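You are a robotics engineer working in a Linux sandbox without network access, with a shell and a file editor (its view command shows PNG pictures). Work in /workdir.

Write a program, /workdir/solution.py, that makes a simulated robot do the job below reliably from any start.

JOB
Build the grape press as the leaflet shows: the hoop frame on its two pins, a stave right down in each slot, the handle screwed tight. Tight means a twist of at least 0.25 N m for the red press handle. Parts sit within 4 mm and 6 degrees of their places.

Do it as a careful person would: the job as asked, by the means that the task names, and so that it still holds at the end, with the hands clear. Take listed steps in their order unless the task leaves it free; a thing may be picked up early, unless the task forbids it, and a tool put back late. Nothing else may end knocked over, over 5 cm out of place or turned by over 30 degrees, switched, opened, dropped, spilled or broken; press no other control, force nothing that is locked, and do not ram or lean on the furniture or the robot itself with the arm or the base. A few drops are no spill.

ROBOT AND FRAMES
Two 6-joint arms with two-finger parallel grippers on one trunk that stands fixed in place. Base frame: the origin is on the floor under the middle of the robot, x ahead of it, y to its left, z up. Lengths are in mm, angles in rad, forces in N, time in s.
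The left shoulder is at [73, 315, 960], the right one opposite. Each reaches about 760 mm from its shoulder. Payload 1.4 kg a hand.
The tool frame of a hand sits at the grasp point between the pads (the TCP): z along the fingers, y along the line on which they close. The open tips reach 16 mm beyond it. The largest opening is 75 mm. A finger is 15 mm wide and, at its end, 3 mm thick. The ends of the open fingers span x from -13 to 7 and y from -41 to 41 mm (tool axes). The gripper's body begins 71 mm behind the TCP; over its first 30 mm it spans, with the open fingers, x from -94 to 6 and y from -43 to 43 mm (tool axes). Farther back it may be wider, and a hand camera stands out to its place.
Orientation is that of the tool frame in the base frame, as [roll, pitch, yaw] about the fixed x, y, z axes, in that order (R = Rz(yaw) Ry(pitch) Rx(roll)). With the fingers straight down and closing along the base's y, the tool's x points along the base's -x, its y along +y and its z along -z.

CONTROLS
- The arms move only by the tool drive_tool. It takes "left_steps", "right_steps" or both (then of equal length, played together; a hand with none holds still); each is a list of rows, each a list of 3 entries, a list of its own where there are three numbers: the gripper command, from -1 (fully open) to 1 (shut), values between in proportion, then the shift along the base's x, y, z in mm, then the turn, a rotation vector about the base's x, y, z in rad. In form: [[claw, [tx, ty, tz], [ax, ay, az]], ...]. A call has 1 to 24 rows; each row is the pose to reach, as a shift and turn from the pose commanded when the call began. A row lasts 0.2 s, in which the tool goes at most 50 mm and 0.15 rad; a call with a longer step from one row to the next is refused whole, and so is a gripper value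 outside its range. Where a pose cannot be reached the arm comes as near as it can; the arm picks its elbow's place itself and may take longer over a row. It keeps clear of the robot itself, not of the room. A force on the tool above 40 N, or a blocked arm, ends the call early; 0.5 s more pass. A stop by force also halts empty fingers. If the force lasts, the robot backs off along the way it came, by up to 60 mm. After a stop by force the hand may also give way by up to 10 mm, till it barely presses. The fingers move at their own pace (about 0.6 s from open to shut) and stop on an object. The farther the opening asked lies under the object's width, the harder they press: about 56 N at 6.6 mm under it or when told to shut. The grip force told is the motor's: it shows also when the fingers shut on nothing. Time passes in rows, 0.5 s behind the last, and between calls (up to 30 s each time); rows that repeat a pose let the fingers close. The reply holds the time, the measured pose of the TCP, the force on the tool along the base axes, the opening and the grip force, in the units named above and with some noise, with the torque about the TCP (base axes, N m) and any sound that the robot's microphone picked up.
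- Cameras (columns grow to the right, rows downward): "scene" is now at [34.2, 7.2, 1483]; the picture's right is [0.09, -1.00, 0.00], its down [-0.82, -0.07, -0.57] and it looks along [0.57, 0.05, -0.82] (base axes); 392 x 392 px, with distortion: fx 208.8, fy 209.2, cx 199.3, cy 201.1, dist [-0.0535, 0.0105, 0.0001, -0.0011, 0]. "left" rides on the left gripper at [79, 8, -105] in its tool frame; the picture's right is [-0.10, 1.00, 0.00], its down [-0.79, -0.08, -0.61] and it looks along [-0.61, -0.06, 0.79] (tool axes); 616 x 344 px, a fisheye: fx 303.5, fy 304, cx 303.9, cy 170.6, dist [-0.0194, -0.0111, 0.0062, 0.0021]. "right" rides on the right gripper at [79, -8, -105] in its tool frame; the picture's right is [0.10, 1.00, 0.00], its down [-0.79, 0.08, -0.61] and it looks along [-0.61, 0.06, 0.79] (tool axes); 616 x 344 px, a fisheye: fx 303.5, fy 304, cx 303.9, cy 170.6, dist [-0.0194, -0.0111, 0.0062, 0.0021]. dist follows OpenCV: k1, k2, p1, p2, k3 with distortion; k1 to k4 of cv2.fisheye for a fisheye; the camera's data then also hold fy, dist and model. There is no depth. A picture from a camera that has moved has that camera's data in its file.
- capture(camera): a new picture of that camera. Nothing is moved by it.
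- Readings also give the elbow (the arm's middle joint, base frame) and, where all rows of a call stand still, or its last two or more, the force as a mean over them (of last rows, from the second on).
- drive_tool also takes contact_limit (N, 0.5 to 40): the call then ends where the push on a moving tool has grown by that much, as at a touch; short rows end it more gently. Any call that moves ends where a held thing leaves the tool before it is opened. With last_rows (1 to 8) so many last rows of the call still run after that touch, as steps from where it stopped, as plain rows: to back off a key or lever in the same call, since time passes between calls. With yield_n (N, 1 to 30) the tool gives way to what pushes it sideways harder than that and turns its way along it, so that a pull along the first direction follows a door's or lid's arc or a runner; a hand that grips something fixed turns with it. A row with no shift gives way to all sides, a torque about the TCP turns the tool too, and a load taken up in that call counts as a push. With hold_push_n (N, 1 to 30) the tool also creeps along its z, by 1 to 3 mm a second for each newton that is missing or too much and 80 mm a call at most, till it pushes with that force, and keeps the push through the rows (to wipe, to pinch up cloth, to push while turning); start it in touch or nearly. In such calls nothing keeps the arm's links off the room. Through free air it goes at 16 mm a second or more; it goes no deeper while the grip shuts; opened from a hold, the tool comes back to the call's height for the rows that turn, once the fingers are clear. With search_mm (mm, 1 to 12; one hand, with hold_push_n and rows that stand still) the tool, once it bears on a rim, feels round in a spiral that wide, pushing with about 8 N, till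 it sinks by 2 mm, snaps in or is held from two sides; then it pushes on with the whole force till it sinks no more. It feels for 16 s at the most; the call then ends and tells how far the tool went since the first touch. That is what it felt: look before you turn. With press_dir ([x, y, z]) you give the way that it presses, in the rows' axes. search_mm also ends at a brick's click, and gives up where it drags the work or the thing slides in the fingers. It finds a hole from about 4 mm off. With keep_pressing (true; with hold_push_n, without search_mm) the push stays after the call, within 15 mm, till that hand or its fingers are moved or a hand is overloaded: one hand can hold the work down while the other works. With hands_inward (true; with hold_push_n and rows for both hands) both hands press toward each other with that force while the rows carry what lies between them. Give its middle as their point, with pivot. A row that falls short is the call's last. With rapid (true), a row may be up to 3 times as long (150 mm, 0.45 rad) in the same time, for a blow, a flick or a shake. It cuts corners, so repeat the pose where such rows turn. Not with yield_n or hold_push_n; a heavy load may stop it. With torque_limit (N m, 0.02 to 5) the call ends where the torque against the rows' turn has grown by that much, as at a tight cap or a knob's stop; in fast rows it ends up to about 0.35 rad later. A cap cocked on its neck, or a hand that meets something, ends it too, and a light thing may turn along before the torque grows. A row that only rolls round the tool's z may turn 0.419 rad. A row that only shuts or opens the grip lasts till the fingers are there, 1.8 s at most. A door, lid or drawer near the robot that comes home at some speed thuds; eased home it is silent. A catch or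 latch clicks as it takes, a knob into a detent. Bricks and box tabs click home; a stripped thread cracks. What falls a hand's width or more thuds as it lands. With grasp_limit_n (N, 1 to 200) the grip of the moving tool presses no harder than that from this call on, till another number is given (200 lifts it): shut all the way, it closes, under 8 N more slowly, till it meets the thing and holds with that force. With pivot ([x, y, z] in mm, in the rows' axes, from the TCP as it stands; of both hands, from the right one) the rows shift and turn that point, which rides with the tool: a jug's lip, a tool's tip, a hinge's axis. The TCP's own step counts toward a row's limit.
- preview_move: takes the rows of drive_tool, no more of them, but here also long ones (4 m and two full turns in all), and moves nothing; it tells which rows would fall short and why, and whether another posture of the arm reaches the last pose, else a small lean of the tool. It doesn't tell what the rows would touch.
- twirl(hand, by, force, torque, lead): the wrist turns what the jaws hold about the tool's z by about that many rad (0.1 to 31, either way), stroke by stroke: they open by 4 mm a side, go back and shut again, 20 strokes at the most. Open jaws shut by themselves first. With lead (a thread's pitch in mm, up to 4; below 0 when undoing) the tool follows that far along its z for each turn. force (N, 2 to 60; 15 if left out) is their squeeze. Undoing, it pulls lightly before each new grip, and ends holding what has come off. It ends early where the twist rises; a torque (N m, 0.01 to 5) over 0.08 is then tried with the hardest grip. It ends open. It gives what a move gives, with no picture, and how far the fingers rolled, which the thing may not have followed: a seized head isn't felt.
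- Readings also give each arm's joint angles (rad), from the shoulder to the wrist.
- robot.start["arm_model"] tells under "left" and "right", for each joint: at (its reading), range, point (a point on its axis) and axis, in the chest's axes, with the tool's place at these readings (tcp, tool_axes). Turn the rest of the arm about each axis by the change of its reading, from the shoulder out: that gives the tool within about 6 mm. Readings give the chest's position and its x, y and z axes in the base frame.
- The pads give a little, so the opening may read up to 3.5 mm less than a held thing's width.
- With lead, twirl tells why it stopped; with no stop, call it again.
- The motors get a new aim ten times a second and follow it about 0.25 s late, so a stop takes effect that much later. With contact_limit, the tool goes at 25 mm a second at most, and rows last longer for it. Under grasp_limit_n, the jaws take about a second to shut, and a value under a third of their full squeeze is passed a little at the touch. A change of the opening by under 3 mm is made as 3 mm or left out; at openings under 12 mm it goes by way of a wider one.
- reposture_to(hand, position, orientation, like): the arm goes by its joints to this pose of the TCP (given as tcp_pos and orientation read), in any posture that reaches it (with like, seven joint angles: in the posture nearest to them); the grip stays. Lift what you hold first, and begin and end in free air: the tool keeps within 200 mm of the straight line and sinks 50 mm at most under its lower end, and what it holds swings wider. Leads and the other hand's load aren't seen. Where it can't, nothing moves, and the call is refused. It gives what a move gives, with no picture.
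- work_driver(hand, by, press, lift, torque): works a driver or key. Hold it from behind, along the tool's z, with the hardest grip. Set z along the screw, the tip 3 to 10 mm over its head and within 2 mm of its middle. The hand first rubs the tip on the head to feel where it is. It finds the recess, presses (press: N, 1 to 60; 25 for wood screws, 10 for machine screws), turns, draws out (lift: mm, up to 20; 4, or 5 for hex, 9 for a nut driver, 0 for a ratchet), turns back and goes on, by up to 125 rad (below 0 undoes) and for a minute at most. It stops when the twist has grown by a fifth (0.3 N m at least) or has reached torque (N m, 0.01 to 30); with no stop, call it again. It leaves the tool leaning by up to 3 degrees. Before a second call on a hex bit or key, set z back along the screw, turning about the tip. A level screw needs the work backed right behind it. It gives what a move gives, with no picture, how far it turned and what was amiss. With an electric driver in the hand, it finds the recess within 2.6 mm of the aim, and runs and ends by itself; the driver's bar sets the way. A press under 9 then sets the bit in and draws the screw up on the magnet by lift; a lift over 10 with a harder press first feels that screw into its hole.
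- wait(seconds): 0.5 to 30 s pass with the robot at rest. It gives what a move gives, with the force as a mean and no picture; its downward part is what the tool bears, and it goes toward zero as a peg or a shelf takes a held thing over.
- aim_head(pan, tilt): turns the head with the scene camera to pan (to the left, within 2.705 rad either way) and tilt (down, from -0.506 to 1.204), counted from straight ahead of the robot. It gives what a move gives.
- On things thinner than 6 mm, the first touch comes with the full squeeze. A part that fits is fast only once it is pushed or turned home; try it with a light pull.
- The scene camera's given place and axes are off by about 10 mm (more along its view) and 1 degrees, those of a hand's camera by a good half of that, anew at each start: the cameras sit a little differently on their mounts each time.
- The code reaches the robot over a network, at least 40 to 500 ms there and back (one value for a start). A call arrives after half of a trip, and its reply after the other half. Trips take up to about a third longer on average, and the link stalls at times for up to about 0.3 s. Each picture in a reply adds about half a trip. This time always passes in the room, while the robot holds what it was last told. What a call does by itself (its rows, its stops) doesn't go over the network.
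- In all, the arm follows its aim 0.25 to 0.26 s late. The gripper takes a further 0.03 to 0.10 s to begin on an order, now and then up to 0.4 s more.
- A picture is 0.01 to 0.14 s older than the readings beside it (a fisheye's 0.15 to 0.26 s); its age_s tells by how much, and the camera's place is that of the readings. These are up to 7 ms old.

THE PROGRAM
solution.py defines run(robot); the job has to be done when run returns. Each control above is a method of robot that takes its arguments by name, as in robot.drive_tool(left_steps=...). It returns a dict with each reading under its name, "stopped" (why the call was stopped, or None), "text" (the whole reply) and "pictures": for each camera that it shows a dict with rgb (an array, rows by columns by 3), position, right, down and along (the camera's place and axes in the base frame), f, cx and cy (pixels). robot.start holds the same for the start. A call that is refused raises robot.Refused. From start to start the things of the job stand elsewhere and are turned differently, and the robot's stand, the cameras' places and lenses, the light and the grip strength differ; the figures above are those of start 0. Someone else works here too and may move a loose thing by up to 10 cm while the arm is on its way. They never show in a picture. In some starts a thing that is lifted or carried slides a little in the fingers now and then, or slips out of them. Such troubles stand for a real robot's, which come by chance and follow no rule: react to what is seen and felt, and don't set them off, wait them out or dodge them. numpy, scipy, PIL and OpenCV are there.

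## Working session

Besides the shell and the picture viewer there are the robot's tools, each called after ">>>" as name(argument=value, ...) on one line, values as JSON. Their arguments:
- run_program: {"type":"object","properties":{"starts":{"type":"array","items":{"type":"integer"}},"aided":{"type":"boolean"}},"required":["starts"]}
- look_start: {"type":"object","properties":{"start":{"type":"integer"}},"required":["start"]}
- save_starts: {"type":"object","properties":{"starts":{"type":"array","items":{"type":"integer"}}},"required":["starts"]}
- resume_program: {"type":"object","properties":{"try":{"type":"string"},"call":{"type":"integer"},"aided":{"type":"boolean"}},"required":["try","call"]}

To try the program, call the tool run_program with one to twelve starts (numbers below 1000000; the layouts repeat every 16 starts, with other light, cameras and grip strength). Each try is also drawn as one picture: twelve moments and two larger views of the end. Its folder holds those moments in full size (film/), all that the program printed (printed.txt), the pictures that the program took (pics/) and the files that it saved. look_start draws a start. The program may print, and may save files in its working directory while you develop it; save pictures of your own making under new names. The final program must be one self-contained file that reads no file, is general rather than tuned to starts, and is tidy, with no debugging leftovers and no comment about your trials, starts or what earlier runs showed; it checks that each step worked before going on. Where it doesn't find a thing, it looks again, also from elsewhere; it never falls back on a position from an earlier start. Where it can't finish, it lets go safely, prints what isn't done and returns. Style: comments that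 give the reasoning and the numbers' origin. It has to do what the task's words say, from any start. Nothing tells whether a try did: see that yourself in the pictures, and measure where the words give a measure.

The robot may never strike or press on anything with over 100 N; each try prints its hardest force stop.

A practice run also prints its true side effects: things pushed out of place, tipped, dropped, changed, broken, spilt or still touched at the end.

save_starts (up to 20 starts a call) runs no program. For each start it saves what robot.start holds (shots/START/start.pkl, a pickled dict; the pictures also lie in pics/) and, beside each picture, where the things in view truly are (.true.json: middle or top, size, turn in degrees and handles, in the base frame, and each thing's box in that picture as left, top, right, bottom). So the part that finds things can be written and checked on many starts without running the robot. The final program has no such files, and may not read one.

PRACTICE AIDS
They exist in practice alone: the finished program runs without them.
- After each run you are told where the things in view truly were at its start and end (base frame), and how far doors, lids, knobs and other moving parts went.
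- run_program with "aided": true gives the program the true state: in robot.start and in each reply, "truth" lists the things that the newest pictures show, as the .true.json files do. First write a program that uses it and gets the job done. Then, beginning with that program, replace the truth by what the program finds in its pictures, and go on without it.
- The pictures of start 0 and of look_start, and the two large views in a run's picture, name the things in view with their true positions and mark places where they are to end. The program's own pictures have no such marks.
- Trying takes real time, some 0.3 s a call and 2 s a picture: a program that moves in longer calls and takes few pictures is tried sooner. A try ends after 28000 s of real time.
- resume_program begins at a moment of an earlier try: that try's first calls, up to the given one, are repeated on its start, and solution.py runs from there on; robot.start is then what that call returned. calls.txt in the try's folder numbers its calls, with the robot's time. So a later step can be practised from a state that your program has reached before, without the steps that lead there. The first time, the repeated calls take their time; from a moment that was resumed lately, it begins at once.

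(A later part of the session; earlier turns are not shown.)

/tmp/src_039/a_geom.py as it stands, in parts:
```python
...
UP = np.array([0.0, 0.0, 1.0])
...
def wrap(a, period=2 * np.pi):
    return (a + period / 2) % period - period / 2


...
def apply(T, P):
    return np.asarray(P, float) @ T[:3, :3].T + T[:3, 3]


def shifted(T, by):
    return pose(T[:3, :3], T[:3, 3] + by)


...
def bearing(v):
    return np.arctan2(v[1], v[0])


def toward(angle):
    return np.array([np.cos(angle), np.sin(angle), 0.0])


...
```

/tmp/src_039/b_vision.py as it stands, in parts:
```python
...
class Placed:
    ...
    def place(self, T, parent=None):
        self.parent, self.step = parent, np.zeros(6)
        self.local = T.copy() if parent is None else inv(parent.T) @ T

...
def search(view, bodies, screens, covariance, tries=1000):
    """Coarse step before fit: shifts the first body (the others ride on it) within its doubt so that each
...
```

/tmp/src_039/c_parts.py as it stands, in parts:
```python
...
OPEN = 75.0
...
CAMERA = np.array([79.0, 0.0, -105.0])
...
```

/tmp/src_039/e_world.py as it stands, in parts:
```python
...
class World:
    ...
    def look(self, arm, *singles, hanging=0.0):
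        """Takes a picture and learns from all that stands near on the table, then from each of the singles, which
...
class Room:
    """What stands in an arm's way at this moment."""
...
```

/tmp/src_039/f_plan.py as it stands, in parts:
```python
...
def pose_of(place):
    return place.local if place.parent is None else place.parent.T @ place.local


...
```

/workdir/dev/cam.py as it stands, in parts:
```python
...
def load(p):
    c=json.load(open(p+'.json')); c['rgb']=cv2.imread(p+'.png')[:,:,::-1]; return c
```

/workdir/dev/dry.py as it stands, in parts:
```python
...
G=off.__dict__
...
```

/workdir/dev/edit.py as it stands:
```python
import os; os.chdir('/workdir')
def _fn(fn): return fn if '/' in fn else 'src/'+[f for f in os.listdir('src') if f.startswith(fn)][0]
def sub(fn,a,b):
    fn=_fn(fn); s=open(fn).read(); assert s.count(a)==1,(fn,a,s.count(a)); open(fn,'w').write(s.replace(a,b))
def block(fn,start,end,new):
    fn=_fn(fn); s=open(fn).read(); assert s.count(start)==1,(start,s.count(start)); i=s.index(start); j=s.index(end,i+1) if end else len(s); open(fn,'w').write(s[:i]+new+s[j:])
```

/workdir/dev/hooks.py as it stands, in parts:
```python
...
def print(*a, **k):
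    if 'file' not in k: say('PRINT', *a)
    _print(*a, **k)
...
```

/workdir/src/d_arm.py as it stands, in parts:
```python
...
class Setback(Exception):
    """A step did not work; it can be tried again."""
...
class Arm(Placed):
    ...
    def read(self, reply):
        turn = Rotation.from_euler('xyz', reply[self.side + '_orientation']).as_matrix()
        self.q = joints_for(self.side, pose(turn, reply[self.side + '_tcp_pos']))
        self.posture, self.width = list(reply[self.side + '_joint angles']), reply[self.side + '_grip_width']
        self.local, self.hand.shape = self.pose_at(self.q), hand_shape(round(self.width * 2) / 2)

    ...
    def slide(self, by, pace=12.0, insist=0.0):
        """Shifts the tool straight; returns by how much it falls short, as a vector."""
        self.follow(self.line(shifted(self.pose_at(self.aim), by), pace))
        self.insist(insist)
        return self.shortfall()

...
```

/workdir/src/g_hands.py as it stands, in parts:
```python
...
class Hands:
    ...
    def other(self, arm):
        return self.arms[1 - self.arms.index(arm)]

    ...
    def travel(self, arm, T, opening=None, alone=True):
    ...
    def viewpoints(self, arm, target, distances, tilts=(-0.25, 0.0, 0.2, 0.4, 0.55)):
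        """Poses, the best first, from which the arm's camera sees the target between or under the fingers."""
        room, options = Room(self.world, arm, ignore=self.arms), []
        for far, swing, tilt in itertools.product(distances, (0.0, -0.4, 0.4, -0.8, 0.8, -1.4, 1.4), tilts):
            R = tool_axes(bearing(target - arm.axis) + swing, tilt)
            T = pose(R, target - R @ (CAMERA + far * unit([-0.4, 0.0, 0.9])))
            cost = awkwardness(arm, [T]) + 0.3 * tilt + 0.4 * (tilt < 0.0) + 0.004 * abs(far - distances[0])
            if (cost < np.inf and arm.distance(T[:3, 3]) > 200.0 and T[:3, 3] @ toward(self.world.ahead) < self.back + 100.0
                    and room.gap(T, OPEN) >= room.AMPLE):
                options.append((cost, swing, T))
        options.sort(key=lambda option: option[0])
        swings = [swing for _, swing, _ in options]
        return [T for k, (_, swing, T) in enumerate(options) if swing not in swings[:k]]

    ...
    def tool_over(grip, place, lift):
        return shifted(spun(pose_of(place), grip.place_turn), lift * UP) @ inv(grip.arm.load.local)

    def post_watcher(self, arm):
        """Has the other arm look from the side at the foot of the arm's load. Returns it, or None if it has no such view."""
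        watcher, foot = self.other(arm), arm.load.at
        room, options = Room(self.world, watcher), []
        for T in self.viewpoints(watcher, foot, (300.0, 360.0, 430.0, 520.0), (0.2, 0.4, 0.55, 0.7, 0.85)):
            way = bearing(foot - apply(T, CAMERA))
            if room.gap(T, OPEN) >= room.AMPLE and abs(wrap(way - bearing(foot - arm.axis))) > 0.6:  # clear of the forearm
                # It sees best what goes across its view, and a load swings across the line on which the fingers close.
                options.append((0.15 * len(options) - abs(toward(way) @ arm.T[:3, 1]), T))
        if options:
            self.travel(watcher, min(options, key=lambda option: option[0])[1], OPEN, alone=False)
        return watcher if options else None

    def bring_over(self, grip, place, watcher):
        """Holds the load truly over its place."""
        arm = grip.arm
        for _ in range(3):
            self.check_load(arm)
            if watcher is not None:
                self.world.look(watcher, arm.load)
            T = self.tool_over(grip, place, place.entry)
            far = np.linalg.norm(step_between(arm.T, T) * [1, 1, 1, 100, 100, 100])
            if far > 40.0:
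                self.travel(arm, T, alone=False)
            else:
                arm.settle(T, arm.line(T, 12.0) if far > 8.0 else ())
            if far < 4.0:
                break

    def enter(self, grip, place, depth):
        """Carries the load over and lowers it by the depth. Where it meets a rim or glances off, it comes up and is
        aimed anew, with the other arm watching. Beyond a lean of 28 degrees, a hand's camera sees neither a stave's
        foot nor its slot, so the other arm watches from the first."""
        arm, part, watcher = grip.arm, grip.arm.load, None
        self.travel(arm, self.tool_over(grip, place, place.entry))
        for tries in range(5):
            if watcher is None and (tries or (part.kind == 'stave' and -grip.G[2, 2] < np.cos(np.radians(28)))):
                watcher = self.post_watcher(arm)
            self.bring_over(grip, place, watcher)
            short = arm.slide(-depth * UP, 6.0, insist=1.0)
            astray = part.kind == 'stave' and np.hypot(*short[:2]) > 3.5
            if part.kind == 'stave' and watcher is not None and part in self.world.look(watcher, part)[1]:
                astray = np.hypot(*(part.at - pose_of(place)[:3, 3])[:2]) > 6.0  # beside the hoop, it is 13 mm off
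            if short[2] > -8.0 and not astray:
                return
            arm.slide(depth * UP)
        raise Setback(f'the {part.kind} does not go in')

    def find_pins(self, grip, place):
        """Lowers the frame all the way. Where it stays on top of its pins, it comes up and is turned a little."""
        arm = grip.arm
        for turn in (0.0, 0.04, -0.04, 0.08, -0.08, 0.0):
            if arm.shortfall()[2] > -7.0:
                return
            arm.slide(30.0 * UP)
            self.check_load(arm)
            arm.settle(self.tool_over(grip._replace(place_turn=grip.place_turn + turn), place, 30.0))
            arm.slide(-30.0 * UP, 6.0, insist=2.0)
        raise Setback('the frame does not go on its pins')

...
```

```bash
cd /workdir; python - <<'E'
exec(open('/workdir/dev/edit.py').read())
sub('g',"""        room, options = Room(self.world, arm, ignore=self.arms), []
        for far, swing""","""        room, options = Room(self.world, arm, ignore=[idle for idle in self.arms if idle.load is None]), []
        for far, swing""")
block('g',"    def post_watcher(self, arm):","    def bring_over(",'''    def post_watcher(self, arm):
        """Has the other arm look from the side at the foot of the arm's load. Returns it, or None if it has no such view."""
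        watcher, foot, options = self.other(arm), arm.load.at, []
        for T in self.viewpoints(watcher, foot, (390.0, 450.0, 520.0), (0.4, 0.55, 0.7, 0.85)):
            way = bearing(foot - apply(T, CAMERA))
            if np.sign(arm.axis[1]) * wrap(way - bearing(foot - arm.axis)) > 0.6:  # on its own side of the forearm
                # It sees best what goes across its view, and a load swings across the line on which the fingers close.
                options.append((0.15 * len(options) - abs(toward(way) @ arm.T[:3, 1]), T))
        for _, T in sorted(options, key=lambda option: option[0]):
            with contextlib.suppress(Setback):
                self.travel(watcher, T, OPEN, alone=False)
                return watcher
        return None

''')
block('g',"    def enter(self, grip, place, depth):","    def find_pins(",'''    def enter(self, grip, place, depth):
        """Carries the load over and lowers it by the depth. Where it meets a rim or glances off, it comes up and is
        aimed anew, with the other arm watching. Beyond a lean of 28 degrees, a hand's camera sees neither a stave's
        foot nor its slot, so the other arm watches from the first.

        Under a foot that meets a rim, the leaning hand gives way outward. So a stave is aimed a little short."""
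        arm, part, watcher = grip.arm, grip.arm.load, None
        stave = part.kind == 'stave'
        self.travel(arm, self.tool_over(grip, place, place.entry))
        for tries, inward in enumerate((0.7, 0.7, 3.0, -1.5, 5.0)):
            if watcher is None and (tries or (stave and -grip.G[2, 2] < np.cos(np.radians(28)))):
                watcher = self.post_watcher(arm)
            self.bring_over(grip, place, watcher, stave * inward * toward(bearing(arm.T[:3, 0])))
            short = arm.slide(-depth * UP, 6.0, insist=1.0)
            astray = stave and np.hypot(*short[:2]) > 3.5
            if stave and watcher is not None and part in self.world.look(watcher, part)[1]:
                astray = np.hypot(*(part.at - pose_of(place)[:3, 3])[:2]) > 6.0  # beside the hoop, it is 13 mm off
            if short[2] > -8.0 and not astray:
                return
            arm.slide(depth * UP)
        raise Setback(f'the {part.kind} does not go in')

''')
sub('g',"""    def bring_over(self, grip, place, watcher):
        \"\"\"Holds the load truly over its place.\"\"\"""","""    def bring_over(self, grip, place, watcher, offset):
        \"\"\"Holds the load truly over its place, but for the offset.\"\"\"""")
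sub('g',"""            T = self.tool_over(grip, place, place.entry)
            far =""","""            T = shifted(self.tool_over(grip, place, place.entry), offset)
            far =""")
E
(python dev/dry.py 9 8 11 1 0 2 3 4 > /tmp/d1.txt 2>&1 &  python dev/dry.py 5 6 7 10 12 13 14 15 > /tmp/d2.txt 2>&1; wait); cat /tmp/d1.txt /tmp/d2.txt | sed -E 's#/[0-9.]+\([0-9.-]+\)##g; s#\([0-9.-]+\)##g; s#\|.* fr[LR][0-9]+##; s#/[0-9.]+ (w|NOW)#:\1#g; s#\[[^|]*\]\]##' | cut -c1-300
```

```text
9 5s L802 R376  stR42:w450 stR37:w520 stR42:w450 stR37:w450 stR57:w450 stR37:w390 stR31:w390 stR25 stR25 stR52:w390 stR25 stR25 coR10 haR10 crankR40 crankR40
8 7s  L494 R568  stL37:w390 stL42:w390 stL42:w390 stL42:w390 stL47:w390 stL31:w390 stL25 stL25 stL25 stL25 stL25 stL31:w390 coR37 haR37 crankL40 crankL40
11 12s  L571 R495  stL67:w390 stL57:w390 stL57:w390 stL62:w390 stL57:w390 stL42:w390 stL62:w390 stL37:w390 stL31:w390 stL37:w390 stL42:w390 stL47:w390 coR31 haR25 crankR40 crankR40
1 12s  L522 R644  stL42:w390 stL52:w390 stL47:w390 stL47:w390 stL57:w390 stL25 stL37:w390 stL25 stL31:w390 stL25 stL25 stL42:w390 stL25 stL31:w390 coR52 haR52 crankL40 crankL40
0 8s blL10/0.60>T  L489 R559  stL37:w390 stL42:w390 stL42:w390 stL42:w390 stL52:w390 stL31:w390 stL25 stL25 stL25 stL25 stL25 stL25 coR37 haL37 crankL40 crankL40
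2 6s blL10/0.93>T  L454 R502  stL31:w390 stL37:w390 stL37:w390 stL37:w390 stL37:w390 stL25 stL25 stL25 stL18 stL25 stL25 stL25 coR25 haR25 crankL40 crankL40
3 7s  L493 R550  stL37:w390 stL42:w390 stL42:w390 stL42:w390 stL52:w390 stL31:w390 stL25 stL25 stL25 stL25 stL25 stL31:w390 coR31 haR31 crankL40 crankL40
4 5s  L396 R521  stL25 stL25 stL25 stL25 stL25 stL18 stL18 stL18 stL18 stL18 stL18 stL18 coR25 haR25 crankL40 crankL40
5 7s blR10/0.51>T coR10/0.80>T  L504 R475  stL31:w390 stL25 stL37:w390 stL47:w390 stL42:w390 stL42:w390 stL47:w390 stL37:w390 stL31:w390 stL37:w390 stL25 stL25 coR18 haR18 crankR40 crankR40
6 7s  L485 R504  stL47:w390 stL42:w390 stL42:w390 stL42:w390 stL31:w390 stL25 stL37:w390 stL25 stL25 stL25 stL25 stL31:w390 coR25 haR25 crankL40 crankL40
7 5s L434 R507  stL31:w390 stL31:w390 stL31:w390 stL31:w390 stL25 stL18 stL25 stL18 stL18 stL25 stL18 stL25 coR25 haR25 crankL40 crankL40
10 7s  L482 R503  stL47:w390 stL42:w390 stL37:w390 stL42:w390 stL47:w390 stL25 stL42:w390 stL25 stL25 stL25 stL25 stL31:w390 coR25 haR25 crankL40 crankL40
12 8s blR10/0.90>T  L480 R430  stL42:w390 stL37:w390 stL37:w390 stL42:w390 stL31:w390 stL25 stL31:w390 stL25 stL25 stL31:w390 stL25 stL31:w390 coR37 haR18 crankR40 crankR40
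13 7s  L459 R516  stL31:w390 stL37:w390 stL37:w390 stL37:w390 stL37:w390 stL25 stL18 stL25 stL18 stL25 stL25 stL25 coR25 haR25 crankL40 crankL40
14 6s L466 R510  stL37:w390 stL37:w390 stL37:w390 stL37:w390 stL42:w390 stL25 stL25 stL25 stL18 stL25 stL25 stL25 coR25 haR25 crankL40 crankL40
15 6s  L431 R535  stL25 stL31:w390 stL31:w390 stL31:w390 stL31:w390 stL25 stL25 stL25 stL18 stL18 stL31:w390 stL18 coR31 haR31 crankL40 crankL40
```

```bash
cd /workdir; cat > dev/ms.py <<'E'
import re,sys,glob,collections
D=collections.defaultdict(list)
for d in sorted(sum([glob.glob('/workdir/runs/%s*'%a) for a in sys.argv[1:]],[])):
    last=None
    for l in open(d+'/log.txt'):
        if ' look ' in l: last=l
        m=re.search(r'MISFIT (\w+) high (\S+) tilt (\S+) turn (\S+) xy \[ *(\S+) +(\S+) *\]',l)
        if m and last:
            k=re.findall(r'(\d\.\d\d)/(\d+)\(',last)[-1]
            D[m[1]].append((float(k[0]),int(k[1]),d[-3:],m[2],m[3],m[4],'%.1f'%(float(m[5])**2+float(m[6])**2)**.5)); last=None
for k,v in D.items():
    v.sort(); print(k,len(v),' '.join('%.2f/%d@%s(h%s t%s y%s d%s)'%x for x in v[:16 if k=='stave' else 4]))
E
python dev/ms.py 037; sed -n '/^def fit/,/^def search/p' src/b_vision.py
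```

```text
strainer 12 0.82/181@102(h1.2 t1.0 y0.0 d0.9) 0.82/183@t99(h0.6 t1.1 y0.0 d0.8) 0.84/101@105(h1.1 t0.7 y0.0 d0.2) 0.85/183@100(h0.7 t0.9 y0.0 d0.9)
board 12 0.80/261@107(h1.8 t0.8 y0.0 d1.0) 0.86/258@106(h1.2 t0.8 y0.0 d0.8) 0.87/136@105(h2.5 t0.5 y0.0 d0.3) 0.88/260@t97(h1.4 t0.8 y0.0 d0.8)
block 77 0.66/50@106(h0.5 t0.8 y0.8 d0.4) 0.68/146@t96(h1.0 t0.6 y0.8 d0.6) 0.69/88@108(h1.5 t0.3 y0.4 d0.2) 0.71/62@t97(h2.9 t0.8 y3.6 d1.1)
frame 11 0.52/715@108(h-0.1 t0.3 y0.3 d0.2) 0.55/707@101(h-0.4 t0.6 y0.4 d0.4) 0.58/649@107(h0.6 t0.4 y0.3 d0.3) 0.58/661@t96(h0.7 t0.4 y0.1 d0.3)
stave 121 0.46/65@104(h-5.9 t3.0 y7.5 d0.5) 0.47/106@104(h-4.0 t1.2 y8.9 d2.0) 0.50/96@106(h4.0 t2.8 y1.2 d0.8) 0.55/55@101(h-2.4 t1.5 y0.6 d0.3) 0.58/64@102(h1.4 t0.3 y1.2 d0.1) 0.59/68@t98(h2.9 t0.9 y2.8 d0.6) 0.64/67@t99(h0.7 t0.3 y0.0 d0.2) 0.65/55@t96(h1.5 t0.1 y0.8 d0.0) 0.65/69@108(h0.7 t0.3 y0.9 d0.2) 0.66/67@108(h1.0 t0.3 y0.0 d0.1) 0.66/70@t98(h1.1 t0.3 y0.9 d0.1) 0.67/78@108(h2.6 t0.7 y1.1 d0.1) 0.68/57@t96(h0.5 t0.0 y0.1 d0.0) 0.68/81@106(h0.5 t0.5 y0.3 d0.2) 0.69/45@104(h0.8 t0.1 y0.5 d0.1) 0.69/62@106(h1.6 t0.4 y0.6 d0.1)
collar 9 0.70/61@104(h0.4 t0.3 y0.0 d1.1) 0.73/70@t99(h1.3 t3.3 y0.0 d1.0) 0.74/61@102(h0.4 t0.8 y0.0 d0.2) 0.74/62@100(h0.0 t3.1 y0.0 d0.9)
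def fit(view, bodies, screens, covariance, reach):
    """Sets the first body's step so that the bodies' edges lie on the picture's; returns the covariance that remains.

    Each edge point weighs the edges near it by strength and closeness, in a window that narrows from
    reach px to about one."""
    anchor, prior = bodies[0], np.linalg.inv(covariance)
    A = prior
    for window in ([reach] if reach > 3.5 else []) + [3.0, 2.0]:
        sights = [visible_edges(view, body, screens) for body in bodies]
        owner = np.concatenate([np.full(len(points), k) for k, (points, _) in enumerate(sights)])
        points, tangents = (np.concatenate([sight[k] @ body.T[:3, :3].T + (1 - k) * (body.at - anchor.at)
                                            for body, sight in zip(bodies, sights)]) @ anchor.T[:3, :3] for k in (0, 1))
        matched = np.zeros(len(points), bool)
        if len(points):
            uv, normal = image_normals(view, anchor.T, points, tangents)
            found, weight = find_edges(view, uv, normal, window)
            for sigma in np.geomspace(0.55 * window, max(0.6, 0.22 * window), 5):
                uv, J = pixel_slopes(view, apply(anchor.T, points), normal, anchor.at)
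                gaps = np.sum((found - uv[:, None]) * normal[:, None], -1)
                w = weight * np.exp(-0.5 * (gaps / sigma) ** 2)
                gap = np.sum(w * gaps, 1) / (w.sum(1) + 1e-9)
                # Neighbouring points err alike: each counts as good to 1.2 px only, and less where there are many.
                trust = w.sum(1) / (w.sum(1) + 0.15) / 1.2 ** 2 / (1.0 + len(points) / 150.0)
                A = prior + J.T @ (J * trust[:, None])
                anchor.step = anchor.step + np.linalg.solve(A, J.T @ (trust * gap) - prior @ anchor.step)
            matched = np.max(weight * (np.abs(gaps) < 1.0), 1) > 0.25
        for k, body in enumerate(bodies):
            body.seen = int(np.sum(owner == k))
            body.match = np.sum(matched[owner == k]) / max(body.seen, 1)
    return np.linalg.inv(A)


def track(view, bodies, screens, covariance):
    """Fits a rigid group, with a search first if its doubt spans more than a few pixels.
    Returns the share of its edge points that match, and the covariance that remains."""
    P, tangents = bodies[0].shape.edges_from(apply(inv(bodies[0].T), view.at))
    uv, normal = image_normals(view, bodies[0].T, P, tangents)
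    J = pixel_slopes(view, apply(bodies[0].T, P), normal, bodies[0].at)[1][view.inside(uv)]
    blur = np.sqrt(np.sum((J @ covariance) * J) / max(len(J), 1))
    if blur > 2.5:
        search(view, bodies, screens, covariance)
    remaining = fit(view, bodies, screens, covariance, min(2.0 + 2.0 * blur, 6.0))
    return sum(body.match * body.seen for body in bodies) / max(sum(body.seen for body in bodies), 1), remaining


def find(view, shape, screens, middle, radius, top, cell=4.0):
    """Likely poses, with scores up to 1, for a shape that stands within radius of the middle and on the top (a polygon).

    Seen on its levels, the picture shows its material over its footprint and the table around that."""
    size = np.abs(shape.box[:, :2]).max() * 1.2 + 18.0
    k, n = int(size / cell), int((radius + size) / cell)
    X, Y = np.meshgrid(middle[0] + cell * np.arange(-n, n + 1), middle[1] + cell * np.arange(-n, n + 1))
    covered = np.zeros(view.rgb.shape[:2], np.uint8)
    for screen in screens:
        for polygon in screen.outline(view):
            cv2.fillConvexPoly(covered, polygon, 1)
    free = 1.0 - cv2.dilate(covered, np.ones((3, 3))).astype(np.float32)
    layers = np.dstack([free, view.stuff[shape.stuff], 1.0 - view.stuff['table']])
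    pixels = [view.project(np.dstack([X, Y, np.full(X.shape, TABLE_Z + z)])) for z in shape.levels]
    levels = np.min([lookup(layers, uv) * view.inside(uv)[..., None] for uv in pixels], 0)
    sight, own, strange = (np.ascontiguousarray(levels[..., 0] * layer) for layer in (1.0, levels[..., 1], levels[..., 2]))
    wrong = own if shape.crowded else (2 * own + strange) / 3
    patch = np.stack(np.meshgrid(*[cell * np.arange(-k, k + 1)] * 2, [shape.levels[0]]), -1).reshape(-1, 3)
    allowed = (np.hypot(X - middle[0], Y - middle[1]) <= radius) & (depth_in(top, np.dstack([X, Y])) > 5.0)
    scores = []
    for yaw in shape.turns:
        outside = shape.distance(patch @ rot_z(yaw)).reshape(2 * k + 1, 2 * k + 1)
        inner, ring = (mask.astype(np.float32) / mask.sum() for mask in (outside < 0.0, (outside > 4.0) & (outside < 14.0)))
        seen, good, ring_seen, bad = (cv2.filter2D(layer, -1, mask) for layer, mask in
                                      ((sight, inner), (own, inner), (sight, ring), (wrong, ring)))
        scores.append((good / (0.8 * seen + 0.2) - bad / (0.8 * ring_seen + 0.2)) * (allowed & (seen > 0.35)))
    score, turn = np.max(scores, 0), np.argmax(scores, 0)
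    likely = []
    while len(likely) < 3 and score.max() > max(0.15, 0.6 * likely[0][0] if likely else 0.0):
        i = np.unravel_index(np.argmax(score), score.shape)
        likely.append((float(score[i]), upright(X[i], Y[i], TABLE_Z, shape.turns[turn[i]])))
        score[np.hypot(X - X[i], Y - Y[i]) < 22.0] = 0.0
    return likely
```

```bash
cd /workdir; sed -n '60,160p' src/c_parts.py; sed -n '/^class View/,/def place/p' src/b_vision.py; sed -n '/^class Shape/,/def line/p' src/b_vision.py; sed -n '/^def doubt/,/^class/p' src/b_vision.py
```

```text
def frame_shape():
    shape = with_lugs(Shape('iron', (78.0,)))
    half = np.tan(np.pi / 12)
    for k, angle in enumerate(yaws(30, 360)):
        side = turned([[r, r * half * s] for r, s in ((FRAME_INNER, -1), (FRAME_OUTER, -1), (FRAME_OUTER, 1), (FRAME_INNER, 1))], angle)
        slot = turned([[62.2, -13.7], [62.2, 13.7]], angle)
        for low, high in ((0.0, 17.5), (66.0, FRAME_TOP)):
            shape.prism(side, low, high, edges=False)
            for z in (low, high):
                shape.line([*side[1], z], [*side[2], z])
                shape.line([*side[3], z], [*side[0], z])
            shape.line([*slot[0], high], [*slot[1], high])
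        if k % 3 == 0:
            post = turned(rectangle(1.7, 6.0, FRAME_OUTER + 1.7), angle)
            shape.prism(post, 0.0, 81.0, edges=False)
            for corner in post[1:3]:
                shape.line([*corner, 17.5], [*corner, 66.0])
    return shape


def with_lugs(shape):
    for side in (-1, 1):
        shape.cone(11.1, 0.0, 11.1, 5.0, (side * PIN_AT, 0.0))
        shape.circle(4.3, 5.0, (side * PIN_AT, 0.0))
    return shape


def disc_shape(stuff, thickness, hub, height, hole):
    shape = Shape(stuff, (1.0, thickness - 1.0))
    shape.cone(56.0, 0.0, 56.0, thickness, rims=(thickness > 5.0, True))
    shape.cone(hub, thickness, hub, height)
    shape.circle(hole, height)
    return shape


def block_shape():
    shape = Shape('wood', (2.0, 16.0), yaws(10, 180))
    shape.prism(rectangle(48.0, 17.0), 0.0, 18.0)
    shape.circle(7.7, 18.0)
    return shape


def collar_shape():
    shape = Shape('brass', (15.0, 3.0))
    shape.cone(20.0, 0.0, 15.6, 22.0)
    shape.circle(7.7, 22.0)
    return shape


def with_rods(shape):
    rod, ball = 5.5, 9.0
    for side in (-1, 1):
        root, neck, end = (np.array([side * r, 0.0, HANDLE_ARM_Z]) for r in (HANDLE_HUB, HANDLE_ARM - ball, HANDLE_ARM))
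        shape.rounds.append((root, neck, rod, rod))
        shape.solid([p + rod * rot_x(a)[:, 1] for p in (root, end) for a in yaws(60, 360)])
        shape.balls.append((end, ball))
        shape.solid(end + 0.65 * ball * np.array(list(itertools.product((-1, 1), repeat=3))))
    return shape


def handle_shape():
    shape = with_rods(Shape('red', (HANDLE_ARM_Z, HANDLE_ARM_Z + 3.0), yaws(6, 180)))
    shape.cone(HANDLE_HUB, 0.0, HANDLE_HUB, 25.7)
    shape.circle(7.1, 25.7)
    return shape


def stave_shape():
    shape, bevel = Shape('wood'), 2.0
    rings = [np.c_[rectangle(STAVE_WIDTH / 2 - inset, STAVE_THICKNESS / 2 - inset), np.full(4, z)]
             for inset, z in ((bevel, 0.0), (0.0, bevel), (0.0, STAVE_LENGTH - bevel), (bevel, STAVE_LENGTH))]
    shape.solid(np.concatenate(rings))
    for ring in rings:
        shape.loop(ring)
    for a, b in zip(rings[1], rings[2]):
        shape.line(a, b)
    return shape


def rack_shape():
    shape = Shape('iron', (5.0, 28.0), yaws(4, 180))
    shape.prism(rectangle(131.0, 45.3), 0.0, 30.0)
    return shape


def full_rack_shape():
    """The dark rack is best found by the block of staves that stand in it."""
    shape = Shape('wood', (105.0, 70.0), yaws(4, 180), crowded=True)
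    shape.prism(rectangle(118.0, 31.0), 30.0, 120.0, edges=False)
    return shape


SHAPES = {'base': base_shape(), 'frame': frame_shape(), 'block': block_shape(), 'collar': collar_shape(),
          'strainer': disc_shape('steel', 3.4, 15.8, 22.0, 7.3), 'board': disc_shape('wood', 15.4, 20.0, 30.0, 7.7),
          'handle': handle_shape(), 'stave': stave_shape(), 'rack': rack_shape(), 'full rack': full_rack_shape(),
          # Most edges of the base, the frame and the handle fit at any yaw. These features tell the right one.
          'base features': with_spout(Shape('red', turns=yaws(4, 360))), 'frame features': with_lugs(Shape('iron', turns=yaws(5, 180))),
          'handle features': with_rods(Shape('red', turns=yaws(6, 180)))}

# A finger in the tool frame: at each z, its thickness and the x of its back edge. Its front is at x = 7.
FINGER = np.array([[16.0, 2.3, -6.8], [-10.8, 7.1, -25.1], [-50.0, 22.3, -51.8], [-62.0, 22.3, -60.0]])
class View(Placed):
    """One picture with its lens. T is the camera's pose (columns: right, down, along)."""

    def __init__(self, pic, teal=None):
        self.rgb = np.ascontiguousarray(pic['rgb'])
        self.focal = np.array([pic['f'], pic.get('fy', pic['f'])], float)
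        self.centre = np.array([pic['cx'], pic['cy']], float)
        self.dist = np.asarray(pic['dist'], float)
        self.fisheye = pic.get('model') == 'fisheye'
        u, _, vt = np.linalg.svd(np.c_[pic['right'], pic['down'], pic['along']])
        self.given = pose(u @ vt, pic['position'])
        self.place(self.given)
        # A root of the intensity shows the edges of the dark frame as well as those of pale wood.
        self.soft = cv2.GaussianBlur(self.rgb.astype(np.float32), (0, 0), 0.7)
        r, g, b = cv2.split(np.sqrt(self.soft + 12.0) * 20.0)
        tone = cv2.merge([(r + g + b) / 3.0, r - g, 0.6 * ((r + g) / 2.0 - b)])
        self.gx = cv2.Sobel(tone, cv2.CV_32F, 1, 0, ksize=3, scale=0.125)
        self.gy = cv2.Sobel(tone, cv2.CV_32F, 0, 1, ksize=3, scale=0.125)
        logs = np.log(self.soft + 10.0)
        self.colour = np.dstack([logs[..., 0] - logs[..., 1], logs[..., 1] - logs[..., 2], self.soft[..., 1]])
        self.teal = self.table_colour(teal)
        self.stuff = self.stuff_maps()

    def table_colour(self, known):
        """The table top's (log red/green, log green/blue, green): the white balance for all else."""
        colour = self.colour[4::6, 4::6].reshape(-1, 3)
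        colour = colour[colour[:, 2] > 70.0]
        # Nothing else in the room is nearly as poor in red as the table top.
        limit = np.percentile(colour[:, 0], 5) + 0.05 if known is None else known[0] + 0.04
        top = colour[colour[:, 0] < limit]
        if len(top) < 60:
            return known if known is not None else np.array([-0.17, 0.07, 160.0])
        return np.median(top, 0) if known is None else np.r_[known[:2], np.median(top[:, 2])]

    def stuff_maps(self):
        """For each material, how much each pixel looks like it (0 to 1).

        Against the table, the two log ratios rise by about (0.6, 0.55) on wood, (1.4, 0) on red paint,
        (0.4, 1) on brass and (0.3, 0.1) on bare steel; the dark parts are less than half as bright."""
        bright = self.colour[..., 2] / self.teal[2]
        # Sunlight bleaches the top: where it is 1.5 times as bright, its first ratio is 0.15 higher.
        warm = self.colour[..., 0] - self.teal[0] - 0.15 * ramp(bright, 1.0, 1.5)
        yellow = self.colour[..., 1] - self.teal[1]
        red = ramp(warm - yellow, 0.35, 0.75) * ramp(warm, 0.4, 0.8)
        wood = ramp(warm + yellow, 0.4, 0.75) * ramp(yellow, 0.12, 0.3) * (1 - red)
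        plain = (1 - red) * (1 - wood)
        grey = ramp(warm, 0.08, 0.22)
        maps = {'red': red, 'wood': wood, 'brass': wood * ramp(yellow - warm, -0.3, 0.1),
                'steel': grey * plain * ramp(bright, 0.15, 0.35) * ramp(bright, 1.4, 1.1),
                'iron': np.maximum(ramp(bright, 0.55, 0.35), ramp(warm, 0.04, 0.14) * ramp(bright, 1.0, 0.75)) * plain,
                'black': ramp(bright, 0.7, 0.4) * plain, 'table': (1 - grey) * ramp(bright, 0.3, 0.5),
                'teal': ramp(self.colour[..., 0] - self.teal[0], 0.14, 0.06) * ramp(bright, 0.3, 0.5)}
        return {name: m.astype(np.float32) for name, m in maps.items()}

    def lens(self, X):
        """Pixels of points given in the camera's own axes."""
        k = self.dist
        if self.fisheye:
            r = np.hypot(X[..., 0], X[..., 1]) + 1e-9
            t = np.minimum(np.arctan2(r, X[..., 2]), 1.5)
            t2 = t * t
            xy = X[..., :2] * (t * (1 + t2 * (k[0] + t2 * (k[1] + t2 * (k[2] + t2 * k[3])))) / r)[..., None]
        else:
            z = np.maximum(X[..., 2], 1.0)
            a, b = X[..., 0] / z, X[..., 1] / z
            r2 = a * a + b * b
            g = 1 + r2 * (k[0] + r2 * (k[1] + r2 * k[4]))
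            xy = np.stack([a * g + 2 * k[2] * a * b + k[3] * (r2 + 2 * a * a),
                           b * g + k[2] * (r2 + 2 * b * b) + 2 * k[3] * a * b], -1)
        return xy * self.focal + self.centre

    def project(self, P):
        return self.lens(apply(inv(self.T), P))

    def rays(self, uv):
        """Unit directions, in the base frame, of the given pixels."""
        K = np.array([[self.focal[0], 0, self.centre[0]], [0, self.focal[1], self.centre[1]], [0, 0, 1]])
        uv = np.asarray(uv, float).reshape(-1, 1, 2)
        xy = (cv2.fisheye.undistortPoints if self.fisheye else cv2.undistortPoints)(uv, K, self.dist)
        return unit(np.c_[xy.reshape(-1, 2), np.ones(len(uv))]) @ self.T[:3, :3].T

    def on_level(self, uv, z):
        d = self.rays(uv)
        return self.at + d * ((z - self.at[2]) / np.minimum(d[:, 2], -1e-3))[:, None]

    def inside(self, uv, margin=3.0):
        h, w = self.rgb.shape[:2]
        ok = (uv[..., 0] > margin) & (uv[..., 0] < w - 1 - margin) & (uv[..., 1] > margin) & (uv[..., 1] < h - 1 - margin)
        if self.fisheye:  # the lens's circle ends a little over 310 px from the centre
            ok &= np.linalg.norm(uv - self.centre, axis=-1) < 300.0
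        return ok

    def edge_strength(self, uv, normal):
        """Change of tone across the normals at the pixels, less a share of the change along them."""
        gx, gy = lookup(self.gx, uv), lookup(self.gy, uv)
        nx, ny = normal[..., :1], normal[..., 1:]
        across = np.linalg.norm(gx * nx + gy * ny, axis=-1)
        along = np.linalg.norm(gy * nx - gx * ny, axis=-1)
        return np.maximum(across - 0.7 * along, 0.0)


def lookup(image, uv):
    """Interpolated values of an image at an array of pixels."""
    flat = np.asarray(uv, np.float32).reshape(-1, 2)
    n = len(flat)
    grid = np.zeros((n // 1024 + 1, 1024, 2), np.float32)  # remap takes only a 2D map of bounded size
    grid.reshape(-1, 2)[:n] = flat
    out = cv2.remap(image, grid, None, cv2.INTER_LINEAR, borderMode=cv2.BORDER_REPLICATE)
    return out.reshape((-1,) + image.shape[2:])[:n].reshape(uv.shape[:-1] + image.shape[2:])


class Shape:
    """A part as the camera sees it: sharp edges, outlines of round stretches, and convex solids that hide."""
    SPACING = 3.0  # mm between the points that stand for an edge
    PLANES = 12    # faces of each solid; fewer are padded

    def __init__(self, stuff, levels=None, turns=(0.0,), crowded=False):
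        """For find: two heights at which the footprint shows, the yaws to try, and whether it stands among others."""
        self.stuff, self.levels, self.turns, self.crowded = stuff, levels, turns, crowded
        self.points, self.tangents = np.zeros((0, 3)), np.zeros((0, 3))
        self.rounds, self.balls = [], []
        self.solids, self.corners = np.zeros((0, self.PLANES + 2, 4)), []

    def line(self, a, b):
        a, b = np.asarray(a, float), np.asarray(b, float)
        n = max(1, int(np.linalg.norm(b - a) / self.SPACING + 0.37))
        self.points = np.r_[self.points, a + (b - a) * ((np.arange(n) + 0.5) / n)[:, None]]
        self.tangents = np.r_[self.tangents, np.tile(unit(b - a), (n, 1))]

    def loop(self, corners):
        for a, b in zip(corners, np.roll(corners, -1, 0)):
            self.line(a, b)

    def circle(self, r, z, at=(0.0, 0.0), start=0.0, end=2 * np.pi):
        n = max(10, int((end - start) * r / self.SPACING + 0.37))
        a = start + (np.arange(n) + 0.5) * (end - start) / n
        self.points = np.r_[self.points, np.c_[at[0] + r * np.cos(a), at[1] + r * np.sin(a), np.full(n, z)]]
        self.tangents = np.r_[self.tangents, np.c_[-np.sin(a), np.cos(a), np.zeros(n)]]

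    def solid(self, corners):
        self.corners.append(np.asarray(corners, float))
        self.box = np.array([extreme(np.concatenate(self.corners), 0) for extreme in (np.min, np.max)])
        planes = ConvexHull(self.corners[-1]).equations
        planes = planes[np.unique(np.round(planes * [50, 50, 50, 1] + 0.123), axis=0, return_index=True)[1]]
        self.solids = np.r_[self.solids, np.resize(planes, (1, self.PLANES + 2, 4))]

    def prism(self, outline, z0, z1, edges=True):
        low, high = (np.c_[outline, np.full(len(outline), z)] for z in (z0, z1))
        self.solid(np.r_[low, high])
        if edges:
            self.loop(low)
            self.loop(high)
            for a, b in zip(low, high):
                self.line(a, b)

    def cone(self, r0, z0, r1, z1, at=(0.0, 0.0), rims=(True, True), hides=True):
        """An upright cylinder or cone."""
        self.rounds.append((np.array([at[0], at[1], z0]), np.array([at[0], at[1], z1]), r0, r1))
        for wanted, r, z in zip(rims, (r0, r1), (z0, z1)):
            if wanted:
                self.circle(r, z, at)
        if hides:
            a = np.arange(self.PLANES) * 2 * np.pi / self.PLANES
            self.solid(np.concatenate([np.c_[at[0] + r * np.cos(a), at[1] + r * np.sin(a), np.full(len(a), z)]
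                                       for r, z in ((r0, z0), (r1, z1))]))

    def edges_from(self, eye):
        """Edge points and their directions for a camera at eye (in the shape's own frame)."""
        points, tangents = [self.points], [self.tangents]
        for a, b, r0, r1 in self.rounds:
            length = np.linalg.norm(b - a)
            axis = (b - a) / length
            height = (eye - a) @ axis
            off = eye - a - height * axis
            away = np.linalg.norm(off) + 1e-9
            cos = (r0 + (r1 - r0) * height / length) / away
            if abs(cos) < 0.97:
                n = max(1, int(length / self.SPACING + 0.37))
                for side in (-1, 1):
                    out = (cos * off + side * np.sqrt(1 - cos * cos) * np.cross(axis, off)) / away
                    p, q = a + r0 * out, b + r1 * out
                    points.append(p + (q - p) * ((np.arange(n) + 0.5) / n)[:, None])
                    tangents.append(np.tile(unit(q - p), (n, 1)))
        for middle, r in self.balls:
            sight = unit(eye - middle)
            u = unit(np.cross(sight, [1.0, 0.0, 1e-3]))
            v = np.cross(sight, u)
            a = np.linspace(-2.2, 2.2, 13)[:, None] + (np.pi / 2 if v @ (middle * [1, 1, 0]) > 0 else -np.pi / 2)
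            points.append(middle + r * (np.cos(a) * u + np.sin(a) * v))
            tangents.append(np.cos(a) * v - np.sin(a) * u)
        return np.concatenate(points), np.concatenate(tangents)

    def hides(self, eye, points, grow):
        """Which points lie behind the solids (grown by grow mm), all in the shape's own frame."""
        hidden = np.zeros(len(points), bool)
        rays = (points - eye).astype(np.float32)
        for planes in self.solids.astype(np.float32):
            room = (grow - planes[:, :3] @ eye - planes[:, 3]).astype(np.float32)
            rate = rays @ planes[:, :3].T
            t = room / np.where(np.abs(rate) < 1e-6, 1e-6, rate)
            enter = np.where(rate < -1e-6, t, 0.0).max(1)
< truncated lines 303-458 >
...e are many.
                trust = w.sum(1) / (w.sum(1) + 0.15) / 1.2 ** 2 / (1.0 + len(points) / 150.0)
                A = prior + J.T @ (J * trust[:, None])
                anchor.step = anchor.step + np.linalg.solve(A, J.T @ (trust * gap) - prior @ anchor.step)
            matched = np.max(weight * (np.abs(gaps) < 1.0), 1) > 0.25
        for k, body in enumerate(bodies):
            body.seen = int(np.sum(owner == k))
            body.match = np.sum(matched[owner == k]) / max(body.seen, 1)
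    return np.linalg.inv(A)


def track(view, bodies, screens, covariance):
    """Fits a rigid group, with a search first if its doubt spans more than a few pixels.
    Returns the share of its edge points that match, and the covariance that remains."""
    P, tangents = bodies[0].shape.edges_from(apply(inv(bodies[0].T), view.at))
    uv, normal = image_normals(view, bodies[0].T, P, tangents)
    J = pixel_slopes(view, apply(bodies[0].T, P), normal, bodies[0].at)[1][view.inside(uv)]
    blur = np.sqrt(np.sum((J @ covariance) * J) / max(len(J), 1))
    if blur > 2.5:
        search(view, bodies, screens, covariance)
    remaining = fit(view, bodies, screens, covariance, min(2.0 + 2.0 * blur, 6.0))
    return sum(body.match * body.seen for body in bodies) / max(sum(body.seen for body in bodies), 1), remaining


def find(view, shape, screens, middle, radius, top, cell=4.0):
    """Likely poses, with scores up to 1, for a shape that stands within radius of the middle and on the top (a polygon).

    Seen on its levels, the picture shows its material over its footprint and the table around that."""
    size = np.abs(shape.box[:, :2]).max() * 1.2 + 18.0
    k, n = int(size / cell), int((radius + size) / cell)
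    X, Y = np.meshgrid(middle[0] + cell * np.arange(-n, n + 1), middle[1] + cell * np.arange(-n, n + 1))
    covered = np.zeros(view.rgb.shape[:2], np.uint8)
    for screen in screens:
        for polygon in screen.outline(view):
            cv2.fillConvexPoly(covered, polygon, 1)
    free = 1.0 - cv2.dilate(covered, np.ones((3, 3))).astype(np.float32)
    layers = np.dstack([free, view.stuff[shape.stuff], 1.0 - view.stuff['table']])
    pixels = [view.project(np.dstack([X, Y, np.full(X.shape, TABLE_Z + z)])) for z in shape.levels]
    levels = np.min([lookup(layers, uv) * view.inside(uv)[..., None] for uv in pixels], 0)
    sight, own, strange = (np.ascontiguousarray(levels[..., 0] * layer) for layer in (1.0, levels[..., 1], levels[..., 2]))
    wrong = own if shape.crowded else (2 * own + strange) / 3
    patch = np.stack(np.meshgrid(*[cell * np.arange(-k, k + 1)] * 2, [shape.levels[0]]), -1).reshape(-1, 3)
    allowed = (np.hypot(X - middle[0], Y - middle[1]) <= radius) & (depth_in(top, np.dstack([X, Y])) > 5.0)
    scores = []
    for yaw in shape.turns:
        outside = shape.distance(patch @ rot_z(yaw)).reshape(2 * k + 1, 2 * k + 1)
        inner, ring = (mask.astype(np.float32) / mask.sum() for mask in (outside < 0.0, (outside > 4.0) & (outside < 14.0)))
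        seen, good, ring_seen, bad = (cv2.filter2D(layer, -1, mask) for layer, mask in
                                      ((sight, inner), (own, inner), (sight, ring), (wrong, ring)))
        scores.append((good / (0.8 * seen + 0.2) - bad / (0.8 * ring_seen + 0.2)) * (allowed & (seen > 0.35)))
    score, turn = np.max(scores, 0), np.argmax(scores, 0)
    likely = []
    while len(likely) < 3 and score.max() > max(0.15, 0.6 * likely[0][0] if likely else 0.0):
        i = np.unravel_index(np.argmax(score), score.shape)
        likely.append((float(score[i]), upright(X[i], Y[i], TABLE_Z, shape.turns[turn[i]])))
        score[np.hypot(X - X[i], Y - Y[i]) < 22.0] = 0.0
    return likely
class Shape:
    """A part as the camera sees it: sharp edges, outlines of round stretches, and convex solids that hide."""
    SPACING = 3.0  # mm between the points that stand for an edge
    PLANES = 12    # faces of each solid; fewer are padded

    def __init__(self, stuff, levels=None, turns=(0.0,), crowded=False):
        """For find: two heights at which the footprint shows, the yaws to try, and whether it stands among others."""
        self.stuff, self.levels, self.turns, self.crowded = stuff, levels, turns, crowded
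        self.points, self.tangents = np.zeros((0, 3)), np.zeros((0, 3))
        self.rounds, self.balls = [], []
        self.solids, self.corners = np.zeros((0, self.PLANES + 2, 4)), []

    def line(self, a, b):
def doubt(across, up, tilt_deg, turn_deg):
    """The covariance of a step."""
    return np.diag(np.maximum(np.r_[across, across, up, np.radians([tilt_deg, tilt_deg, turn_deg])], 1e-5) ** 2)


def carried(covariance, lever):
    """The covariance of a step, told for a point that lies lever away."""
    H = np.eye(6)
    H[:3, 3:] = np.cross(np.eye(3), lever).T
    return H @ covariance @ H.T


def visible_edges(view, body, screens):
    """The edge points of a body that the camera has in sight, and their directions (body's frame)."""
    T, camera = body.T, view.at
    eye = apply(inv(T), camera)
    points, tangents = body.shape.edges_from(eye)
    keep = view.inside(view.project(apply(T, points))) & (np.abs(np.sum(unit(points - eye) * tangents, 1)) < 0.97)
    points, tangents = points[keep], tangents[keep]
    for screen in [body] + [other for other in screens if other is not body]:
        if len(points):
            to_screen = inv(screen.T)
            start, ends = apply(to_screen, camera), apply(to_screen @ T, points)
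            low, high = screen.shape.box
            if np.all(np.minimum(start, ends.min(0)) < high) and np.all(np.maximum(start, ends.max(0)) > low):
                keep = ~screen.shape.hides(start, ends, 1.0 if screen.kind == 'hand' and screen is not body else -0.4)
                points, tangents = points[keep], tangents[keep]
    return points, tangents


def image_normals(view, T, points, tangents):
    uv = view.project(apply(T, points))
    d = unit(view.project(apply(T, points + 0.5 * tangents)) - uv + 1e-12)
    return uv, np.stack([-d[..., 1], d[..., 0]], -1)


def pixel_slopes(view, P, normal, pivot):
    """The pixels of the points P, and how far they move along their normals per step about the pivot."""
    uv = view.project(P + 0.1 * np.eye(4, 3, -1)[:, None])
    slope = np.sum((uv[1:] - uv[0]) * normal, -1).T / 0.1
    return uv[0], np.c_[slope, np.cross(P - pivot, slope)]


def outlines(view, bodies, screens):
    """The bodies' visible outlines: for each point its material, place, and the way out in the picture."""
    found = []
    for body in bodies:
        points, tangents = visible_edges(view, body, screens)
        if len(points):
            T = body.T
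            uv, normal = image_normals(view, T, points, tangents)
            rays = view.rays(np.r_[uv - 2.0 * normal, uv + 2.0 * normal])
            hit = np.zeros(len(rays), bool)
            for alike in (other for other in bodies if other.shape.stuff == body.shape.stuff):
                back = inv(alike.T)
                hit |= alike.shape.hides(apply(back, view.at), apply(back, view.at + 3000.0 * rays), 0.3)
            side, P = 1.0 * hit[:len(uv)] - hit[len(uv):], apply(T, points)
            found += [(body.shape.stuff, P[k], normal[k] * side[k]) for k in np.flatnonzero(side)]
    return found


def search(view, bodies, screens, covariance, tries=1000):
    """Coarse step before fit: shifts the first body (the others ride on it) within its doubt so that each
    outline has its material inside and not outside. Returns that contrast, up to 1."""
    rng = np.random.default_rng(0)
    found = outlines(view, bodies, screens)
    if len(found) < 8:
        return 0.0
    stuffs, P, normal = (np.array(column) for column in zip(*found[::len(found) // 160 + 1]))
    pivot, root = bodies[0].at, np.linalg.cholesky(covariance)
    best, width = np.zeros((1, 6)), 1.0
    for gap in (4.0, 3.0, 2.0, 1.5):
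        draws = best[rng.integers(len(best), size=tries)] + rng.normal(size=(tries, 6)) * width
        draws[:len(best)] = best
        steps = draws @ root.T
        turns = Rotation.from_rotvec(steps[:, 3:]).as_matrix()
        uv = view.project((P - pivot) @ turns.transpose(0, 2, 1) + pivot + steps[:, None, :3])
        contrast = np.zeros(tries)
        for stuff in sorted(set(stuffs)):
            own = stuffs == stuff
            blurred = cv2.GaussianBlur(view.stuff[stuff], (0, 0), 0.6 * gap)
            at, out = uv[:, own], gap * normal[own]
            contrast += np.sum(lookup(blurred, at - out) - lookup(blurred, at + out), 1) / len(P)
        order = np.argsort(0.003 * np.sum(draws ** 2, 1) - contrast)
        best, width = draws[order[:12]], width * 0.35
    bodies[0].step = bodies[0].step + steps[order[0]]
    return float(contrast[order[0]])


def find_edges(view, uv, normal, reach):
    """The three best edges within reach px across each point: their pixels and weights."""
    steps = np.arange(-reach - 1, reach + 1.01, 0.5)
    at = uv[:, None] + steps[:, None] * normal[:, None]
    along = np.stack([normal[:, 1], -normal[:, 0]], -1)[:, None]
    s = sum(view.edge_strength(at + k * along, normal[:, None]) for k in (-1.0, 0.0, 1.0)) / 3.0
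    before, here, after = s[:, :-2], s[:, 1:-1], s[:, 2:]
    peak = np.where((here > before) & (here >= after) & (here > 1.5), here, 0.0)
    best = np.argsort(-peak, 1)[:, :3]
    before, here, after, peak = (np.take_along_axis(a, best, 1) for a in (before, here, after, peak))
    offset = steps[1:-1][best] + np.clip(0.25 * (after - before) / np.maximum(2 * here - before - after, 1e-6), -0.3, 0.3)
    weight = peak ** 2 / (peak ** 2 + 25.0) * np.sqrt(peak / (peak[:, :1] + 1e-6))
    return uv[:, None] + offset[..., None] * normal[:, None], weight


def fit(view, bodies, screens, covariance, reach):
    """Sets the first body's step so that the bodies' edges lie on the picture's; returns the covariance that remains.

    Each edge point weighs the edges near it by strength and closeness, in a window that narrows from
    reach px to about one."""
    anchor, prior = bodies[0], np.linalg.inv(covariance)
    A = prior
    for window in ([reach] if reach > 3.5 else []) + [3.0, 2.0]:
        sights = [visible_edges(view, body, screens) for body in bodies]
        owner = np.concatenate([np.full(len(points), k) for k, (points, _) in enumerate(sights)])
        points, tangents = (np.concatenate([sight[k] @ body.T[:3, :3].T + (1 - k) * (body.at - anchor.at)
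                                            for body, sight in zip(bodies, sights)]) @ anchor.T[:3, :3] for k in (0, 1))
        matched = np.zeros(len(points), bool)
        if len(points):
            uv, normal = image_normals(view, anchor.T, points, tangents)
            found, weight = find_edges(view, uv, normal, window)
            for sigma in np.geomspace(0.55 * window, max(0.6, 0.22 * window), 5):
                uv, J = pixel_slopes(view, apply(anchor.T, points), normal, anchor.at)
                gaps = np.sum((found - uv[:, None]) * normal[:, None], -1)
                w = weight * np.exp(-0.5 * (gaps / sigma) ** 2)
                gap = np.sum(w * gaps, 1) / (w.sum(1) + 1e-9)
                # Neighbouring points err alike: each counts as good to 1.2 px only, and less where there are many.
                trust = w.sum(1) / (w.sum(1) + 0.15) / 1.2 ** 2 / (1.0 + len(points) / 150.0)
                A = prior + J.T @ (J * trust[:, None])
                anchor.step = anchor.step + np.linalg.solve(A, J.T @ (trust * gap) - prior @ anchor.step)
            matched = np.max(weight * (np.abs(gaps) < 1.0), 1) > 0.25
        for k, body in enumerate(bodies):
            body.seen = int(np.sum(owner == k))
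            body.match = np.sum(matched[owner == k]) / max(body.seen, 1)
    return np.linalg.inv(A)


def track(view, bodies, screens, covariance):
    """Fits a rigid group, with a search first if its doubt spans more than a few pixels.
    Returns the share of its edge points that match, and the covariance that remains."""
    P, tangents = bodies[0].shape.edges_from(apply(inv(bodies[0].T), view.at))
    uv, normal = image_normals(view, bodies[0].T, P, tangents)
    J = pixel_slopes(view, apply(bodies[0].T, P), normal, bodies[0].at)[1][view.inside(uv)]
    blur = np.sqrt(np.sum((J @ covariance) * J) / max(len(J), 1))
    if blur > 2.5:
        search(view, bodies, screens, covariance)
    remaining = fit(view, bodies, screens, covariance, min(2.0 + 2.0 * blur, 6.0))
    return sum(body.match * body.seen for body in bodies) / max(sum(body.seen for body in bodies), 1), remaining


def find(view, shape, screens, middle, radius, top, cell=4.0):
    """Likely poses, with scores up to 1, for a shape that stands within radius of the middle and on the top (a polygon).

    Seen on its levels, the picture shows its material over its footprint and the table around that."""
    size = np.abs(shape.box[:, :2]).max() * 1.2 + 18.0
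    k, n = int(size / cell), int((radius + size) / cell)
    X, Y = np.meshgrid(middle[0] + cell * np.arange(-n, n + 1), middle[1] + cell * np.arange(-n, n + 1))
    covered = np.zeros(view.rgb.shape[:2], np.uint8)
    for screen in screens:
        for polygon in screen.outline(view):
            cv2.fillConvexPoly(covered, polygon, 1)
    free = 1.0 - cv2.dilate(covered, np.ones((3, 3))).astype(np.float32)
    layers = np.dstack([free, view.stuff[shape.stuff], 1.0 - view.stuff['table']])
    pixels = [view.project(np.dstack([X, Y, np.full(X.shape, TABLE_Z + z)])) for z in shape.levels]
    levels = np.min([lookup(layers, uv) * view.inside(uv)[..., None] for uv in pixels], 0)
    sight, own, strange = (np.ascontiguousarray(levels[..., 0] * layer) for layer in (1.0, levels[..., 1], levels[..., 2]))
    wrong = own if shape.crowded else (2 * own + strange) / 3
    patch = np.stack(np.meshgrid(*[cell * np.arange(-k, k + 1)] * 2, [shape.levels[0]]), -1).reshape(-1, 3)
    allowed = (np.hypot(X - middle[0], Y - middle[1]) <= radius) & (depth_in(top, np.dstack([X, Y])) > 5.0)
    scores = []
    for yaw in shape.turns:
        outside = shape.distance(patch @ rot_z(yaw)).reshape(2 * k + 1, 2 * k + 1)
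        inner, ring = (mask.astype(np.float32) / mask.sum() for mask in (outside < 0.0, (outside > 4.0) & (outside < 14.0)))
        seen, good, ring_seen, bad = (cv2.filter2D(layer, -1, mask) for layer, mask in
                                      ((sight, inner), (own, inner), (sight, ring), (wrong, ring)))
        scores.append((good / (0.8 * seen + 0.2) - bad / (0.8 * ring_seen + 0.2)) * (allowed & (seen > 0.35)))
    score, turn = np.max(scores, 0), np.argmax(scores, 0)
    likely = []
    while len(likely) < 3 and score.max() > max(0.15, 0.6 * likely[0][0] if likely else 0.0):
        i = np.unravel_index(np.argmax(score), score.shape)
        likely.append((float(score[i]), upright(X[i], Y[i], TABLE_Z, shape.turns[turn[i]])))
        score[np.hypot(X - X[i], Y - Y[i]) < 22.0] = 0.0
    return likely
```

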